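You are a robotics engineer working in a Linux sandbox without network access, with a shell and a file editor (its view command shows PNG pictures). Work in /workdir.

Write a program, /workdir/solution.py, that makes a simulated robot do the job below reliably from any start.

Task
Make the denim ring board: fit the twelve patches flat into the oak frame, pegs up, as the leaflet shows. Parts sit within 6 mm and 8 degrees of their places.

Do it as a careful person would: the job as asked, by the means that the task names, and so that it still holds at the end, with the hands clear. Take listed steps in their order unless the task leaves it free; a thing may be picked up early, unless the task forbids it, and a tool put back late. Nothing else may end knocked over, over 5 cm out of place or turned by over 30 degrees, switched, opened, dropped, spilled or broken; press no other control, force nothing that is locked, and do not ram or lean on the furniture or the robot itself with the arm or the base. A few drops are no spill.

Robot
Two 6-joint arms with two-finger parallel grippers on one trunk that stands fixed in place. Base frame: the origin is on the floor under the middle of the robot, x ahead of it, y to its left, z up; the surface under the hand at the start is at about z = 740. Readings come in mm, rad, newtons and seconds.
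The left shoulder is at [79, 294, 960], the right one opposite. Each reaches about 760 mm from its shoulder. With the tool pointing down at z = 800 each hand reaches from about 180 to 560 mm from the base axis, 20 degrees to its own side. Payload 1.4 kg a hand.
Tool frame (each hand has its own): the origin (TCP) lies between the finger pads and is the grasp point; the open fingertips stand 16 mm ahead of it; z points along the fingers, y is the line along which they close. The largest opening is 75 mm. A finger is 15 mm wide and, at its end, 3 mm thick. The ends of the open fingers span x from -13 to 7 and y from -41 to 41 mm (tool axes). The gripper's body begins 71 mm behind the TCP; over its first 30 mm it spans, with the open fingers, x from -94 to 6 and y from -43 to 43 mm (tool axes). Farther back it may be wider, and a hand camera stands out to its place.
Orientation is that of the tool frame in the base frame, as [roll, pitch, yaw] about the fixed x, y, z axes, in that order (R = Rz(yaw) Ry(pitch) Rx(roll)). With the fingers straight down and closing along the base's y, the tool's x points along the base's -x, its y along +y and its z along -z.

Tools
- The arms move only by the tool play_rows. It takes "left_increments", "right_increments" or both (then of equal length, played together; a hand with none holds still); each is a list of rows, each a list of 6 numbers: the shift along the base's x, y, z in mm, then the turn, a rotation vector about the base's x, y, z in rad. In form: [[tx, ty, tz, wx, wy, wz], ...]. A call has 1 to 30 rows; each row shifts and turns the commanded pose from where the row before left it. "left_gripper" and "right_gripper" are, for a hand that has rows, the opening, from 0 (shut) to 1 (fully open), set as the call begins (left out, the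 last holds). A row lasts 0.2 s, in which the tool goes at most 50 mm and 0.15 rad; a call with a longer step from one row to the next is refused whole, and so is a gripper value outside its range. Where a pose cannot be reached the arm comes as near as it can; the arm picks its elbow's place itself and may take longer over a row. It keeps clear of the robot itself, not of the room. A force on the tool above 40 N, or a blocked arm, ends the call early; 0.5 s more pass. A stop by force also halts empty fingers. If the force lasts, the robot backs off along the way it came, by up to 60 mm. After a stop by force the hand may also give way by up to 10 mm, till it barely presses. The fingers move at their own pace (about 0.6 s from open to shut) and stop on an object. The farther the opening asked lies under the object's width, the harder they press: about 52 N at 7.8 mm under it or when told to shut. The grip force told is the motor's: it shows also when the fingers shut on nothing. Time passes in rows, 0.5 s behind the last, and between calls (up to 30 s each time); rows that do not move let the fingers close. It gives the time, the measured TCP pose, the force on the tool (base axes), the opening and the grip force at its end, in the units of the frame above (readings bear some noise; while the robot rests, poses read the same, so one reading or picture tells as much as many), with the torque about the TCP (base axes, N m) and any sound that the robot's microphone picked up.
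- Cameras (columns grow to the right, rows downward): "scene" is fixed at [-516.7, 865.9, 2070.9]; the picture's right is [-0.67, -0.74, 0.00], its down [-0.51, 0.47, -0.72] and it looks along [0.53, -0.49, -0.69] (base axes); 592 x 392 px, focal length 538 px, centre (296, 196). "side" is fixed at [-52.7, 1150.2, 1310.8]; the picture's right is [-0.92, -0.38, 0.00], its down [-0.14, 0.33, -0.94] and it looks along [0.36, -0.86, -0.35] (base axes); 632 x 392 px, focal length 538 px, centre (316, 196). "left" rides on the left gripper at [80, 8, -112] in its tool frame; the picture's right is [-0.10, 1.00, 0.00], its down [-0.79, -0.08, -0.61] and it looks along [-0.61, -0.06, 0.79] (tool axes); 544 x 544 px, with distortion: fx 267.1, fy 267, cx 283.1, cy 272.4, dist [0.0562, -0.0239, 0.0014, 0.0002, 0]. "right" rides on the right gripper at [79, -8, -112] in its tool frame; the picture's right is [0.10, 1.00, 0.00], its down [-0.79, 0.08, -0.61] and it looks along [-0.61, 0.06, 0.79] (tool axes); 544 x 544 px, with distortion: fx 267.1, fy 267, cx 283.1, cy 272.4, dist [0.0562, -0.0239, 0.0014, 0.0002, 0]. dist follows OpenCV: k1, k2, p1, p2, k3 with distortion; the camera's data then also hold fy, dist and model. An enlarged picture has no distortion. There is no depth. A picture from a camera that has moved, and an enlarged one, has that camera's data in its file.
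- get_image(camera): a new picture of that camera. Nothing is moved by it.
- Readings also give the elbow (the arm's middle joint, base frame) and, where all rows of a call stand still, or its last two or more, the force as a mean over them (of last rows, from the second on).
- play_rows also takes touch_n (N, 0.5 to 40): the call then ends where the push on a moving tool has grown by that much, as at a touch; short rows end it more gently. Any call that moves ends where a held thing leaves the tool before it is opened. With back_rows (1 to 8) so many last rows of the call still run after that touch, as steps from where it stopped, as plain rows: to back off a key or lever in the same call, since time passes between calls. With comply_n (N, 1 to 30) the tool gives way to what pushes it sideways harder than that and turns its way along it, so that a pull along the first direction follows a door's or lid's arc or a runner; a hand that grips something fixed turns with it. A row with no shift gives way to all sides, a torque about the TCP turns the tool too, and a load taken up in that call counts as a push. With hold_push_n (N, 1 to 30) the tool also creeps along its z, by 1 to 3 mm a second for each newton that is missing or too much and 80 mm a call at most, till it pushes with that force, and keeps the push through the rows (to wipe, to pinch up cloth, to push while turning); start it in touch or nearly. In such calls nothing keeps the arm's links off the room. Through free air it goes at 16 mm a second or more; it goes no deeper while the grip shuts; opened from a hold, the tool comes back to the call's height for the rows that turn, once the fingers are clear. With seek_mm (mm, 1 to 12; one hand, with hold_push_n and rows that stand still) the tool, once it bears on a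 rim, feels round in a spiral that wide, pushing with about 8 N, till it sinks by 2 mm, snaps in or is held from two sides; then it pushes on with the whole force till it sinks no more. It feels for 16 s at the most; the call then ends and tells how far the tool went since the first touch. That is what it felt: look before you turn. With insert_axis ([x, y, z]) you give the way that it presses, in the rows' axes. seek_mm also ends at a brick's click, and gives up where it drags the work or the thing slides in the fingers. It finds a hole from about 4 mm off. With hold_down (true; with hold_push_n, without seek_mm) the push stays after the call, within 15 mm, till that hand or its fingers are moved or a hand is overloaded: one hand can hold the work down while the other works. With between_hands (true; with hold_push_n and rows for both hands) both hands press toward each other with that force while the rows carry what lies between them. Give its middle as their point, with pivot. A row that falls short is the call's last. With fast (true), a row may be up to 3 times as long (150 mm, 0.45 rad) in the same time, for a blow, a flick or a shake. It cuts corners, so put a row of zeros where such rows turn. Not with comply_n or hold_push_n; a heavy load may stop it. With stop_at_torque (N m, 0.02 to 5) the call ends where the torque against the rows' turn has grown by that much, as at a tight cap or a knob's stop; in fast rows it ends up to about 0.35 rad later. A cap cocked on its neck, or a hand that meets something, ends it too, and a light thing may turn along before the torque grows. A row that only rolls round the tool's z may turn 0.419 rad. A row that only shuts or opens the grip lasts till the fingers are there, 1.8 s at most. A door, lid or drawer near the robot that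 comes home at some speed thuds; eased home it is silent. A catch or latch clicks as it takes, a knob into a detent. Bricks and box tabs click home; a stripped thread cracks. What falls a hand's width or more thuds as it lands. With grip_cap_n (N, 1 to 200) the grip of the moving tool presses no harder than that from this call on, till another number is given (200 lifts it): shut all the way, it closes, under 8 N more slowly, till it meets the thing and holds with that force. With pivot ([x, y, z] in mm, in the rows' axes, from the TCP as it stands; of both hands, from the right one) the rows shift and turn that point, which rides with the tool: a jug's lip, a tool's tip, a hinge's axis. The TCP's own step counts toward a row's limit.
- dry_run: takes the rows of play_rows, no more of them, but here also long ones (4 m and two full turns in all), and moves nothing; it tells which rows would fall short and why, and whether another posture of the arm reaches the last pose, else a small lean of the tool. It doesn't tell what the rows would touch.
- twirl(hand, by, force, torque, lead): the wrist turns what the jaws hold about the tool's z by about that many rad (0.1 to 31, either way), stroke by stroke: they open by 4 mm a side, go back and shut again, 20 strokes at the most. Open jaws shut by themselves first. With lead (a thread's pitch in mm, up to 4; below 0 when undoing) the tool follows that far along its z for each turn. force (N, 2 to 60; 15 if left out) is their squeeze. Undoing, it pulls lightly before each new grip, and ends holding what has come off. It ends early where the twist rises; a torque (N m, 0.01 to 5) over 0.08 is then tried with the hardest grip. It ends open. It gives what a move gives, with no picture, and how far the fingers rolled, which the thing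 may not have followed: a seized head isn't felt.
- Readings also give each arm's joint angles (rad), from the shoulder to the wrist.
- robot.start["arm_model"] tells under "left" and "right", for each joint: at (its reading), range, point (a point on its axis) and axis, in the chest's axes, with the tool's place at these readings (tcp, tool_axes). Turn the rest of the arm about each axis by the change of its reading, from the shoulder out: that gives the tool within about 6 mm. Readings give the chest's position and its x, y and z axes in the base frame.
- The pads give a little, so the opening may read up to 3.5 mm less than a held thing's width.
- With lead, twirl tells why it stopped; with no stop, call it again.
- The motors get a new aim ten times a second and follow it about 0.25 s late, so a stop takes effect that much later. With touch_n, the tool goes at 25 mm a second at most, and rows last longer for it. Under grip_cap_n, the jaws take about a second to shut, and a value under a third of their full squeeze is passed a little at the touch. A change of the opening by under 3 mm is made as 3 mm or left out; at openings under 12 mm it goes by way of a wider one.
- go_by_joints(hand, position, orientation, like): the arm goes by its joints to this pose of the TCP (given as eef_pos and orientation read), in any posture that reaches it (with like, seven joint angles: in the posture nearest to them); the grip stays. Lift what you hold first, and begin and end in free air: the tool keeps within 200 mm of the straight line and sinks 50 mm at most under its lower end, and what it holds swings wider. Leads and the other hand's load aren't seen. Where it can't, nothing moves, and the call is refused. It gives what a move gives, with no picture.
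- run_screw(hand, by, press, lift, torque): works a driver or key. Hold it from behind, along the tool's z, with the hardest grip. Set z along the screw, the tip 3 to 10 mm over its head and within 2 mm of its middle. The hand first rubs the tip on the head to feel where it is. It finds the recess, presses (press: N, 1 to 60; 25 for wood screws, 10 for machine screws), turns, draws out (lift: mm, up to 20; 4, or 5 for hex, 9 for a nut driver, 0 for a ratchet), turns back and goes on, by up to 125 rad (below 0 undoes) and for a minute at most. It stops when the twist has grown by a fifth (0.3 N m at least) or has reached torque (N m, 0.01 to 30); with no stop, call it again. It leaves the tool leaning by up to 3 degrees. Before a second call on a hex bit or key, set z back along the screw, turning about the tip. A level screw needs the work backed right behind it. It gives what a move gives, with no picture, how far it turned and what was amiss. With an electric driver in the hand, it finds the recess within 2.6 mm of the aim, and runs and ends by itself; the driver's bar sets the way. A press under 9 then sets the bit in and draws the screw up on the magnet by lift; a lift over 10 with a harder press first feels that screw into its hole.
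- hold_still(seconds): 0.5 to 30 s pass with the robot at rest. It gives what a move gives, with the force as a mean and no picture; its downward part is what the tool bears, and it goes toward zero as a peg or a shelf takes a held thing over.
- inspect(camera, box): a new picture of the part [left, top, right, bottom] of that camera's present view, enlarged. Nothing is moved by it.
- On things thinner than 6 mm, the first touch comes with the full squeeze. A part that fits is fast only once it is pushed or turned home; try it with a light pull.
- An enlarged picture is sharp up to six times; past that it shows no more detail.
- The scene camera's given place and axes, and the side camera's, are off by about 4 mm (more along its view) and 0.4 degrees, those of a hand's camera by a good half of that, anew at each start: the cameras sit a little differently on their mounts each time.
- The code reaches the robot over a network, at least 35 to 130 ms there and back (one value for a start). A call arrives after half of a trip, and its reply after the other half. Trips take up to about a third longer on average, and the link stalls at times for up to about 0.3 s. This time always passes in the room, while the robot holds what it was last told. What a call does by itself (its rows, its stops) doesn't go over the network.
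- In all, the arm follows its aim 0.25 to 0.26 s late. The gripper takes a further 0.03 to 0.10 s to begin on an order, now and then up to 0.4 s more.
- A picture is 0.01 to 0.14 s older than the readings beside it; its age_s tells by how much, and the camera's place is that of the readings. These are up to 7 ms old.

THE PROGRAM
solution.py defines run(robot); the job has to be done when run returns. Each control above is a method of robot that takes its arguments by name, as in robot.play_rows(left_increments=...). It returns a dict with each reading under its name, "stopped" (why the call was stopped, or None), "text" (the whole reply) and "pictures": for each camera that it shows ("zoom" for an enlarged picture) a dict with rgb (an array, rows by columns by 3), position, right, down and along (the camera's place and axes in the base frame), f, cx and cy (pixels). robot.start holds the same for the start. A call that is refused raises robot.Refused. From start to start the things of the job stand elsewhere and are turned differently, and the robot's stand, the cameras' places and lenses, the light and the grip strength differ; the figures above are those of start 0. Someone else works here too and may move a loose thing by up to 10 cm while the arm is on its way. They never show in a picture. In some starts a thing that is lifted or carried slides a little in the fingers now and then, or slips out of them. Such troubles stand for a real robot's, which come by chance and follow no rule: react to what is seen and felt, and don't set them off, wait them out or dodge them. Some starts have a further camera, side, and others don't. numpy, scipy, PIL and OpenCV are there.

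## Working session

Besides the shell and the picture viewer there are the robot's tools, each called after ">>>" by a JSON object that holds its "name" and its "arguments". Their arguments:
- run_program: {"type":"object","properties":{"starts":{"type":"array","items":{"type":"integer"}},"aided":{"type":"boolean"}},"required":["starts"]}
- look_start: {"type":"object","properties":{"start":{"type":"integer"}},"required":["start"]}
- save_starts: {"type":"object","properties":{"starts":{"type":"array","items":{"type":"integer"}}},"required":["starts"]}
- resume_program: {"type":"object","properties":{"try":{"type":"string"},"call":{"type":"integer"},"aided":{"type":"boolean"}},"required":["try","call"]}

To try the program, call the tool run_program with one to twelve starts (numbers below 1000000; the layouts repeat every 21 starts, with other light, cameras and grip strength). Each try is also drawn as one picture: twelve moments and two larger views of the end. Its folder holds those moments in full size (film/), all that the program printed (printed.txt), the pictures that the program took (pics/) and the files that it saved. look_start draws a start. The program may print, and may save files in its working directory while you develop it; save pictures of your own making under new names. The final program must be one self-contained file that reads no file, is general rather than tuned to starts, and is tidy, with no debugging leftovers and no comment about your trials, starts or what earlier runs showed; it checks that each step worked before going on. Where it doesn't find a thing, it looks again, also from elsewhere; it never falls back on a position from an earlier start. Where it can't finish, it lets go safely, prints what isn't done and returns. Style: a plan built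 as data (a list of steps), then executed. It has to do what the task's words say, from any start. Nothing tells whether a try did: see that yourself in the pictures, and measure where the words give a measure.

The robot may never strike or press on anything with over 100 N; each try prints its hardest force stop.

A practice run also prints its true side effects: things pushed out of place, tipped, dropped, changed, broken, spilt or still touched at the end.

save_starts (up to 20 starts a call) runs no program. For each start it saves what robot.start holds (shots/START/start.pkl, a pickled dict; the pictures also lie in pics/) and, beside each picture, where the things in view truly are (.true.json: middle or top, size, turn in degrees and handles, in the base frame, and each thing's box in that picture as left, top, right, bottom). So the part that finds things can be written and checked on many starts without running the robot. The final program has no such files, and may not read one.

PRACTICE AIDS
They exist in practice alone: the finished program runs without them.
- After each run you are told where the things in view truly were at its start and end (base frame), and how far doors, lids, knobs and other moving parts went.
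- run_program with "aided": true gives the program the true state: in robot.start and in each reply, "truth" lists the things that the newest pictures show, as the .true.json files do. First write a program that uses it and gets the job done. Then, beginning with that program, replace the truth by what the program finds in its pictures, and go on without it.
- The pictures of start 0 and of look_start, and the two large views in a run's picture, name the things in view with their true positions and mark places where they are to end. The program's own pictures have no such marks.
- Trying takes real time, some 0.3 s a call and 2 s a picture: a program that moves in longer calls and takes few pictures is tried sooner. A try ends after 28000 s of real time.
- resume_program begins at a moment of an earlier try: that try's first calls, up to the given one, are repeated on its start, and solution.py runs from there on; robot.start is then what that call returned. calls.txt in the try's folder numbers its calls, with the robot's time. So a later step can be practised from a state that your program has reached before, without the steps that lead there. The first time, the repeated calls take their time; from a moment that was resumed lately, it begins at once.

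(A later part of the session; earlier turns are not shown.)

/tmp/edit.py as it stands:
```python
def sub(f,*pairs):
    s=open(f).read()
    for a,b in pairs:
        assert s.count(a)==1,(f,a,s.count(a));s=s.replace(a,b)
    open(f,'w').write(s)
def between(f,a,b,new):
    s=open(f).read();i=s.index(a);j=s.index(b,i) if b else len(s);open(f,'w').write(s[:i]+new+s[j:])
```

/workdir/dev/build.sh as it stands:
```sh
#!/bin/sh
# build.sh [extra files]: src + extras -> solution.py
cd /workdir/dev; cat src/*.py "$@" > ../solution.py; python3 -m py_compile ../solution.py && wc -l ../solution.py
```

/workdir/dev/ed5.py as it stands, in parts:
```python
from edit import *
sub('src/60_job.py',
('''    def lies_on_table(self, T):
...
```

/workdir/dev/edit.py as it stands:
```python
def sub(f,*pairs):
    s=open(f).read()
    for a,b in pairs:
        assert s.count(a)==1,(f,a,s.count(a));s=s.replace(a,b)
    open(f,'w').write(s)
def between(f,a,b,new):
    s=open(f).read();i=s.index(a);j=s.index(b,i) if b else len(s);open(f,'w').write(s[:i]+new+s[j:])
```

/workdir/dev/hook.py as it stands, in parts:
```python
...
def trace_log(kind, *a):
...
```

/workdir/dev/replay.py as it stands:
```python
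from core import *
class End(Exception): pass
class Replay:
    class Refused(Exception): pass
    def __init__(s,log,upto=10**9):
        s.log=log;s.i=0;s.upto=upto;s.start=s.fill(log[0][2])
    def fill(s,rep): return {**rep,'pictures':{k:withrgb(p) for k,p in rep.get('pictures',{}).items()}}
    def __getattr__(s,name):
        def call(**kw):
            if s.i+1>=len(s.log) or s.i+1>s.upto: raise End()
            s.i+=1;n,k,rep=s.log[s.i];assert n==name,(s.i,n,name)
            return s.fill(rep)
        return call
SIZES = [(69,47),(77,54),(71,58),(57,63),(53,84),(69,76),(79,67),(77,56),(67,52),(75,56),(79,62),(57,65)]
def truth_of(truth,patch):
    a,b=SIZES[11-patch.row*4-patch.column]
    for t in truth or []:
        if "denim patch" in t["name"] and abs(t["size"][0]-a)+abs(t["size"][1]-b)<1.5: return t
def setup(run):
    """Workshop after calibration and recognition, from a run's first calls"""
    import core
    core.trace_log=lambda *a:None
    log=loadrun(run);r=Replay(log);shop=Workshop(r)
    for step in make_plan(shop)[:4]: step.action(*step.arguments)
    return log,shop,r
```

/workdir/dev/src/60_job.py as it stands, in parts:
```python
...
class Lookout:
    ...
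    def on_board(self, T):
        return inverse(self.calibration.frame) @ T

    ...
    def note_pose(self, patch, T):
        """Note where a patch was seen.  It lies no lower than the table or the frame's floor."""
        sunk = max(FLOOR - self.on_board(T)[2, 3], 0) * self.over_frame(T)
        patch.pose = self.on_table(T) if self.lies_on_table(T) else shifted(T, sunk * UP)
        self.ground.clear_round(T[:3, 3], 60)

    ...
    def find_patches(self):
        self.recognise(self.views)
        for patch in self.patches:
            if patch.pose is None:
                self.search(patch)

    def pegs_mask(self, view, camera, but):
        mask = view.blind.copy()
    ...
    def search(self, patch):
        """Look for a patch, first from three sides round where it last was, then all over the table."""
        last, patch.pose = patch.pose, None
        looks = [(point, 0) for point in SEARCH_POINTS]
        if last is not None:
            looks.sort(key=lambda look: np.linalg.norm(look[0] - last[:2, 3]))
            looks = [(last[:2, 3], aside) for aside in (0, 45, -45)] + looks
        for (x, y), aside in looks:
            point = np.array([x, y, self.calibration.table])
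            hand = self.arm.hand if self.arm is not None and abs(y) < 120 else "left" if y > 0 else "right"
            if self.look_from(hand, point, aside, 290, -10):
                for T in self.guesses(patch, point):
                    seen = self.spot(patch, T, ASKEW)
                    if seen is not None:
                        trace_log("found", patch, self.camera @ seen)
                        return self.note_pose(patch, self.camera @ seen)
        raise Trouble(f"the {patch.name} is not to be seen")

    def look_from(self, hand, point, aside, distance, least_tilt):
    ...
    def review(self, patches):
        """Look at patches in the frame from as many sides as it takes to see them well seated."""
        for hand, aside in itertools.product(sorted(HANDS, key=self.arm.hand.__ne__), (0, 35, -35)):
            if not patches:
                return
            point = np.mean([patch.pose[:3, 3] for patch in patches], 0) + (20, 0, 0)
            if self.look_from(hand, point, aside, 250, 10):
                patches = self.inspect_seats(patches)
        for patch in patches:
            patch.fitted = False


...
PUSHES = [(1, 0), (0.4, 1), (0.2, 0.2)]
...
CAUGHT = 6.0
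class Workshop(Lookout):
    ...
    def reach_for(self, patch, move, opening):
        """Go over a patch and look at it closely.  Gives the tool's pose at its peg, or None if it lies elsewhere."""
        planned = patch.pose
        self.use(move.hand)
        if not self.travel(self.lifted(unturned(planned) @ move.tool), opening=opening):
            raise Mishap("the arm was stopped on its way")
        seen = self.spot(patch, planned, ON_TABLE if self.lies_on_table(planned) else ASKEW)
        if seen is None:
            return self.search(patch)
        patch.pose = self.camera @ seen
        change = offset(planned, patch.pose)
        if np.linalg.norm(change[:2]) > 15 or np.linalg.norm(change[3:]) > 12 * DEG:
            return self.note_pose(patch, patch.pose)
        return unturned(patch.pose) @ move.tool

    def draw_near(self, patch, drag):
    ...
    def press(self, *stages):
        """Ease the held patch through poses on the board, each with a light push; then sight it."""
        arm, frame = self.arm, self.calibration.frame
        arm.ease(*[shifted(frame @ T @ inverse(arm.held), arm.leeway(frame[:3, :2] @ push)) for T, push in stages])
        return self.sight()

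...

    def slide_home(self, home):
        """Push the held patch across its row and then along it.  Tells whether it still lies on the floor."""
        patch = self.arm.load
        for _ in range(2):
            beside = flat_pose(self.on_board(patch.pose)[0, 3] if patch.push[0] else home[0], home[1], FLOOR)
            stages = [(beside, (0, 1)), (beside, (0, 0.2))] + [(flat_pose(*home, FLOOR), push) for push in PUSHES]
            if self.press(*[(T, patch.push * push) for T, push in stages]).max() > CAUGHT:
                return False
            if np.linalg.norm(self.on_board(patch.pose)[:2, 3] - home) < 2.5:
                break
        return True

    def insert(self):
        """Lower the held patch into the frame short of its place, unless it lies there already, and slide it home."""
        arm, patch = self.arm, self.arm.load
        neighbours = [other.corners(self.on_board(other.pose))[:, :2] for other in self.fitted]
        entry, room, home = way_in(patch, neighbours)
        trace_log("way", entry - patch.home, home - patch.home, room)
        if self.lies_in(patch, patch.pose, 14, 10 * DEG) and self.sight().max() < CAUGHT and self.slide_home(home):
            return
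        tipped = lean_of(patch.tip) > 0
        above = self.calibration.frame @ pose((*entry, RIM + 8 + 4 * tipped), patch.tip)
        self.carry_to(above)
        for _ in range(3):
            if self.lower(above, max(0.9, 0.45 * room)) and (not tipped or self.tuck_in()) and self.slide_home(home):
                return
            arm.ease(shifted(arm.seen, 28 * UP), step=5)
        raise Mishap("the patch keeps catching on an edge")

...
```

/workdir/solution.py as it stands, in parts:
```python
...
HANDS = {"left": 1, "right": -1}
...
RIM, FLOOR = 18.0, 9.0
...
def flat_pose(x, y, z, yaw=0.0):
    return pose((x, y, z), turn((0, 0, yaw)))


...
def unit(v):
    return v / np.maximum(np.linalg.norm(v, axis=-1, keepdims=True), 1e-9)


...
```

View /workdir/runs/028_start19/film.png

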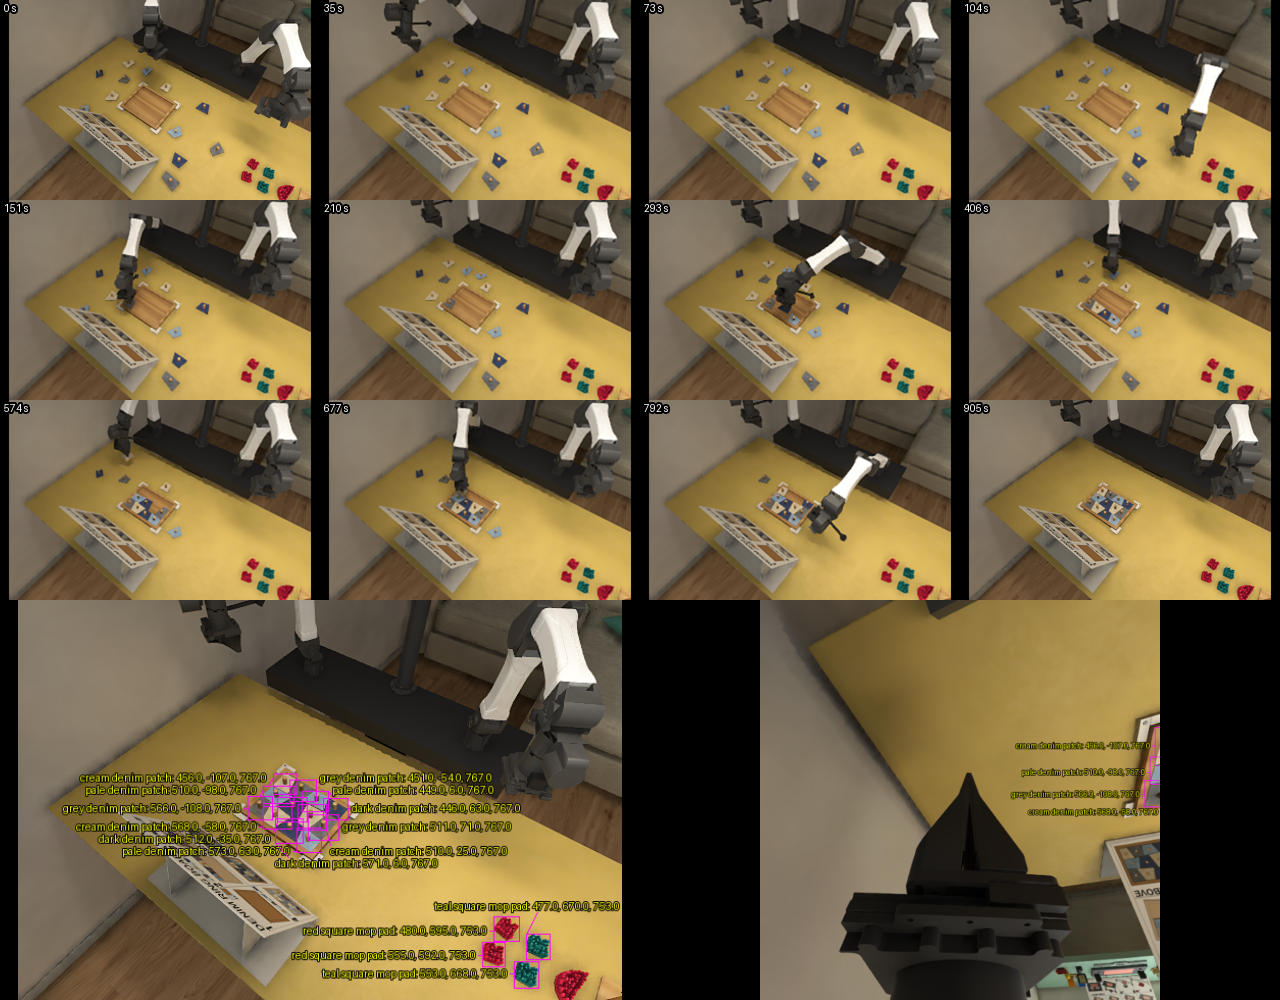

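```bash
cd /workdir/dev; python3 score.py ../runs/028_* 2>&1 | tail -30; cat score.py; for r in ../runs/028_*; do echo == $r; grep -E "SHORT|STOP|trouble|CHANGE|TAKEN|found|DRAG" $r/trace.txt; done
```

```text
028_start15 {'frame': 5, 'carry': 16, 'at': 16, 'way': 12, 'sight': 66, 'seat': 36, 'grip': 1, 'fit': 1}
   (-0,2) (1,1) (-1,2) (0,1) (-0,3) (-0,3) (0,3) (-0,3) (-0,2) (-3,1) (-2,1) (-1,1) 
028_start16 {'frame': 9, 'carry': 15, 'at': 15, 'way': 12, 'sight': 67, 'seat': 36}
   (-1,2) (1,1) (0,2) (-1,1) (-1,3) (-0,3) (-3,3) (-1,3) (-1,1) (-2,1) (-4,4) (-1,0) 
028_start17 {'frame': 10, 'carry': 18, 'at': 17, 'way': 12, 'sight': 69, 'seat': 36, 'grip': 1, 'fit': 5, 'held': 1, 'found': 1}
   (-0,2) (2,1) (0,2) (-1,1) (-0,3) (1,3) (-1,3) (1,3) (-0,4) (-0,1) (-2,1) (0,0) 
028_start19 {'frame': 8, 'carry': 22, 'at': 20, 'way': 12, 'sight': 68, 'seat': 36, 'grip': 2, 'fit': 8, 'found': 1, 'held': 1}
   (-0,1) (2,1) (0,1) (0,1) (-0,2) (-1,3) (-2,3) (-1,3) (-1,2) (-4,-0) (-3,-0) (-1,0) 
028_start2 {'frame': 7, 'carry': 15, 'at': 15, 'way': 12, 'sight': 66, 'seat': 36, 'grip': 1, 'fit': 1}
   (-0,2) (1,1) (-2,2) (0,1) (-1,3) (-0,3) (-2,3) (-1,3) (-0,3) (-2,1) (-2,1) (-1,0) 
028_start7 {'frame': 11, 'carry': 19, 'at': 18, 'way': 12, 'sight': 70, 'seat': 36, 'held': 1, 'grip': 1}
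   (-0,2) (1,1) (-2,2) (-1,1) (-0,3) (1,3) (-2,3) (-0,3) (-0,3) (1,4) (-3,2) (0,1) 
from replay import *
import sys,collections
for run in sys.argv[1:]:
    run=run.rstrip('/').split('/')[-1]
    log=pickle.load(open('/workdir/runs/'+run+'/log.pk','rb'));P=sorted(leaflet_patches(),key=lambda p:(p.row,p.column))
    L=[l.split() for l in open(f'/workdir/runs/{run}/trace.txt')]
    cnt=collections.Counter(l[1] for l in L);print(run,dict(cnt))
    fr=[x for n,k,r in log for x in r.get("truth") or [] if x["name"]=="oak frame"]
    if not fr: continue
    F=flat_pose(*fr[0]['centre'],fr[0]['yaw']*DEG);s=''
    for p in P:
        t=[t for t in (truth_of(r.get('truth'),p) for n,k,r in log) if t][-1]
        q=apply(inverse(F),t['centre'])[:2]-p.home-(p.outline.min(0)+p.outline.max(0))/2
        s+='(%.0f,%.0f)'%tuple(q)+('!' if np.linalg.norm(q)>5.5 or t['tilt']>2 or t['centre'][2]>768 else '')+' '
    print('  ',s)
== ../runs/028_start15
278 carry grey #7 DRAG cost 13.4 left bank 24 way [-78.7 1.0 0.0] from [793.4 290.4 740.0 35.0]
== ../runs/028_start16
== ../runs/028_start17
130 carry pale #3 DRAG cost 12.5 right bank -16 way [-64.5 4.0 0.0] from [778.5 -344.5 740.1 -120.0]
400 held CHANGE [-0.8 0.4 2.8 -2.3 0.7 0.1]
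588 found #9 [385.5 -368.9 739.0 123.0 0.9] TRUE[390.0 -366.0 740.0 123.0 0.0]
== ../runs/028_start19
126 carry pale #3 DRAG cost 12.3 right bank -16 way [-49.8 -0.4 0.0] from [764.5 -294.8 740.0 40.0]
301 found #4 [297.8 -144.7 739.5 174.4 0.6] TRUE[297.0 -148.0 740.0 174.0 0.0]
333 carry grey #7 DRAG cost 13.3 left bank 24 way [-70.6 -2.2 0.0] from [785.1 322.7 740.0 -5.0]
592 held CHANGE [-3.1 -0.0 0.6 0.3 0.2 -0.0]
== ../runs/028_start2
111 carry pale #3 DRAG cost 16.2 right bank -30 way [-82.9 -7.0 0.0] from [795.7 -237.8 740.1 95.0]
== ../runs/028_start7
266 held CHANGE [0.8 -0.1 -0.6 0.2 -4.2 0.4]
284 carry grey #7 DRAG cost 20.9 left bank 39 way [-86.3 57.5 0.0] from [800.4 187.0 739.9 100.0]
```

```bash
cd /workdir/dev; grep -E "#(8|9|10|11) |way" ../runs/028_start16/trace.txt | tail -48; cat > t48.py <<'EOF'
import sys,re,glob,numpy as np
E=[];last=[]
for r in sys.argv[1:]:
    fin={}
    for l in open(r+'/trace.txt'):
        if ' seat ' in l and 'TRUE' in l:
            g=re.findall(r'\[([^\]]*)\]',l);a=np.array(g[0].split(),float);t=np.array(g[2].split(),float)
            n=int(l.split('#')[1].split()[0]);
            if np.linalg.norm(t[:2])<8: E.append([n,*(a[:2]-t[:2])])
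            fin[n]=(a[:2],t[:2])
    for n,(a,t) in fin.items(): last.append((np.linalg.norm(t),np.linalg.norm(a),n,r))
E=np.array(E)
for n in range(12): print(n,E[E[:,0]==n,1:].mean(0).round(2),E[E[:,0]==n,1:].std(0).round(2))
for x in sorted(last)[::-1][:15]: print("%.1f %.1f #%d %s"%x)
EOF
python3 t48.py ../runs/028_* ../runs/027_* ../runs/026_*
```

```text
370 way [1.5 -17.5][-0.5 2.0][6.0]
407 carry cream #8 cost 0.7 right hd 60 tilt 25 from [372.1 175.6 740.1 -35.0 0.0] to frame
414 way [-5.5 -4.0][0.8 -1.2][6.1]
419 sight #8 [-9.4 -7.2 52.8][-7.9 -0.6 0.6] TRUE[-11.0 -3.9 57.0 103.0 1.0 8.0]
423 sight #8 [-2.2 -2.2 25.1][-7.7 0.0 -0.3] TRUE[-3.0 0.1 31.0 76.0 0.0 8.0]
427 sight #8 [-4.8 -3.6 22.7][-7.8 0.0 -0.0] TRUE[-6.0 -0.9 28.0 74.0 0.0 8.0]
431 sight #8 [-4.8 -3.0 4.4][-7.9 -0.1 -0.0] TRUE[-6.0 0.1 10.0 55.0 0.0 8.0]
435 sight #8 [-3.6 3.0 3.7][-8.4 0.3 0.2] TRUE[-5.0 6.1 9.0 55.0 0.0 8.0]
439 sight #8 [-4.0 4.1 -0.5][-0.4 0.1 -0.4] TRUE[-5.0 4.1 9.0 46.0 0.0 0.0]
443 sight #8 [-0.1 3.9 0.8][1.1 0.9 -0.3] TRUE[-1.0 4.1 9.0 48.0 0.0 1.0]
447 sight #8 [-0.0 -0.1 1.0][0.6 0.2 -0.2] TRUE[-1.0 0.1 9.0 47.0 0.0 1.0]
452 seat #8 [0.1 -0.4 0.0][0.1 0.0 -0.1] TRUE[-1.0 0.1 9.0 46.0 0.0 0.0]
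452 carry dark #11 cost 0.3 left hd -75 tilt 20 from [329.0 -22.0 740.1 -150.0 0.0] to frame
460 way [5.5 -2.5][-0.8 -1.2][6.1]
465 sight #11 [12.6 -4.4 55.6][-7.7 -0.3 -0.3] TRUE[11.1 -0.7 60.0 104.0 0.0 8.0]
469 sight #11 [1.5 0.1 22.2][-8.0 -0.1 0.7] TRUE[1.1 3.3 27.0 70.0 1.0 8.0]
473 sight #11 [5.8 -0.9 21.5][-8.0 -0.1 0.2] TRUE[5.1 2.3 26.0 70.0 0.0 8.0]
477 sight #11 [5.6 -0.9 3.4][-7.9 -0.2 0.1] TRUE[5.1 2.3 9.0 52.0 0.0 8.0]
481 sight #11 [4.8 2.6 3.4][-8.6 -0.5 -0.3] TRUE[4.1 6.3 8.0 53.0 0.0 9.0]
485 sight #11 [5.0 3.9 -0.0][0.0 -0.2 -0.3] TRUE[4.1 4.3 9.0 46.0 0.0 0.0]
490 sight #11 [0.3 1.3 0.1][0.8 -0.1 1.0] TRUE[0.1 2.3 9.0 47.0 1.0 1.0]
494 sight #11 [-0.1 -0.2 0.3][0.4 -0.2 0.4] TRUE[-0.9 0.3 9.0 46.0 0.0 0.0]
499 seat #11 [0.1 -0.3 0.0][0.0 0.1 0.4] TRUE[-0.9 0.3 9.0 46.0 0.0 0.0]
499 carry pale #10 cost 0.8 left hd 5 tilt 25 from [515.3 252.1 740.1 -40.0 0.0] to frame
507 way [6.0 -2.2][-0.8 -1.0][6.1]
512 sight #10 [7.8 -1.2 55.2][-7.6 -0.3 0.7] TRUE[6.3 1.7 60.0 104.0 1.0 8.0]
516 sight #10 [8.4 -0.7 24.4][-7.6 -0.1 -0.3] TRUE[7.3 2.7 29.0 74.0 0.0 8.0]
520 sight #10 [7.1 -3.7 20.0][-8.3 0.1 -0.4] TRUE[6.3 -0.3 25.0 69.0 -1.0 8.0]
524 sight #10 [6.5 -4.2 5.5][-8.3 0.2 -0.5] TRUE[5.3 -0.3 10.0 55.0 -1.0 8.0]
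528 sight #10 [5.7 2.4 3.8][-9.6 -0.7 -0.5] TRUE[4.3 6.7 8.0 54.0 -1.0 10.0]
532 sight #10 [6.3 4.0 -0.1][0.3 0.2 -0.2] TRUE[5.3 4.7 9.0 46.0 0.0 0.0]
537 sight #10 [2.7 3.7 1.0][1.9 -0.6 -0.1] TRUE[1.3 3.7 9.0 48.0 0.0 2.0]
542 sight #10 [-2.4 2.7 0.1][0.6 -0.1 0.2] TRUE[-3.7 3.7 9.0 47.0 0.0 1.0]
547 seat #10 [-2.4 2.4 0.0][0.1 0.4 0.2] TRUE[-3.7 3.7 9.0 46.0 0.0 0.0]
547 carry grey #9 cost 0.1 right hd -50 tilt 15 from [480.9 -514.1 740.1 175.0 0.0] to frame
556 way [-1.5 -13.2][0.0 -1.0][6.0]
561 sight #9 [1.4 -12.8 55.4][-7.3 -0.2 -0.1] TRUE[0.7 -9.2 60.0 105.0 0.0 8.0]
565 sight #9 [-4.0 -13.5 25.0][-8.0 -0.1 0.3] TRUE[-4.3 -10.2 29.0 74.0 0.0 8.0]
569 sight #9 [-3.8 -12.8 6.2][-7.6 0.3 0.6] TRUE[-4.3 -9.2 11.0 56.0 0.0 8.0]
573 sight #9 [0.8 2.4 4.2][-8.4 0.2 0.3] TRUE[-0.3 6.8 9.0 54.0 0.0 9.0]
577 sight #9 [0.7 3.3 -0.0][-0.7 0.0 -0.1] TRUE[-0.3 4.8 9.0 47.0 0.0 1.0]
581 sight #9 [0.3 3.6 0.2][1.9 -0.0 0.0] TRUE[-0.3 3.8 9.0 48.0 0.0 2.0]
585 sight #9 [-1.9 -0.1 -0.6][0.5 0.1 -0.3] TRUE[-2.3 0.8 9.0 46.0 0.0 0.0]
590 seat #9 [-1.6 -0.4 0.0][0.3 0.1 -0.3] TRUE[-2.3 0.8 9.0 46.0 0.0 0.0]
602 seat #8 [1.0 -0.3 0.0][-0.2 0.3 0.1] TRUE[-1.0 1.1 9.0 46.0 0.0 0.0]
603 seat #11 [-0.4 -0.9 0.0][-0.1 -0.1 0.0] TRUE[-0.9 0.3 9.0 46.0 0.0 0.0]
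604 seat #10 [-2.5 2.3 0.0][0.4 -0.2 0.1] TRUE[-3.7 3.7 9.0 46.0 0.0 0.0]
605 seat #9 [-1.4 -0.4 0.0][0.7 0.2 -0.4] TRUE[-2.3 0.8 9.0 46.0 0.0 0.0]
0 [ 0.39 -0.25] [0.72 0.58]
1 [ 0.39 -0.08] [0.71 0.37]
2 [ 0.03 -0.45] [0.75 0.78]
3 [-0.02 -0.16] [1.51 0.53]
4 [ 0.51 -0.72] [0.67 0.43]
5 [ 0.29 -0.79] [0.57 0.34]
6 [ 0.   -0.52] [0.55 0.24]
7 [-0.17 -0.95] [0.63 0.34]
8 [ 0.5  -0.85] [0.8  0.43]
9 [ 0.34 -1.03] [0.63 0.53]
10 [ 0.11 -0.89] [0.6  0.49]
11 [-0.24 -0.85] [0.73 0.31]
5.2 3.4 #10 ../runs/028_start16
4.3 3.5 #9 ../runs/028_start19
4.1 3.0 #8 ../runs/028_start17
4.1 2.9 #8 ../runs/026_start14
3.9 3.2 #9 ../runs/028_start7
3.8 2.9 #10 ../runs/026_start13
3.7 2.5 #6 ../runs/028_start16
3.5 2.6 #6 ../runs/027_start12
3.4 2.7 #5 ../runs/027_start12
3.4 2.7 #5 ../runs/026_start14
3.4 2.8 #9 ../runs/028_start15
3.4 2.4 #7 ../runs/028_start2
3.4 2.4 #7 ../runs/028_start19
3.4 2.3 #7 ../runs/027_start18
3.4 2.2 #7 ../runs/027_start12
```

```bash
cd /workdir/dev; cp -r src src_028; cat > ed6.py <<'EOF'
from edit import *
between('src/60_job.py','    def slide_home(self, home):','    def insert(self):','''    def slide_home(self, home):
        """Push the held patch across its row, along it, and on by what it lacks.  Tells whether it stays on the floor."""
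        patch, goal = self.arm.load, flat_pose(*home, FLOOR)
        for _ in range(2):
            beside = flat_pose(self.on_board(patch.pose)[0, 3] if patch.push[0] else home[0], home[1], FLOOR)
            stages = [(beside, (0, 1)), (beside, (0, 0.2))] + [(goal, push) for push in PUSHES]
            if self.press(*[(T, patch.push * push) for T, push in stages]).max() > CAUGHT:
                return False
            lack = home - self.on_board(patch.pose)[:2, 3]
            if np.linalg.norm(lack) < 2.5:
                return True
        return np.linalg.norm(lack) > 7 or self.press((goal, 0.7 * unit(lack)), (goal, 0.2 * unit(lack))).max() < CAUGHT

''')
sub('src/60_job.py',
('''                        return self.note_pose(patch, self.camera @ seen)
''','''                        self.note_pose(patch, self.camera @ seen)
                        return
'''),
('''            return self.search(patch)
''','''            self.search(patch)
            return None
'''),
('''            return self.note_pose(patch, patch.pose)
''','''            self.note_pose(patch, patch.pose)
            return None
'''),
('''        for hand, aside in itertools.product(sorted(HANDS, key=self.arm.hand.__ne__), (0, 35, -35)):
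''','''        hands = sorted(HANDS, key=lambda hand: self.arms[hand] is not self.arm)
        for hand, aside in itertools.product(hands, (0, 35, -35)):
'''))
EOF
python3 ed6.py; ./build.sh hook.py
cat > final.sh <<'EOF'
#!/bin/sh
# the program without its trace lines -> solution.py
cd /workdir/dev; cat src/*.py | grep -v 'trace_log(' > ../solution.py; python3 -m py_compile ../solution.py && wc -l ../solution.py
EOF
chmod +x final.sh
```

```text
1833 ../solution.py
```

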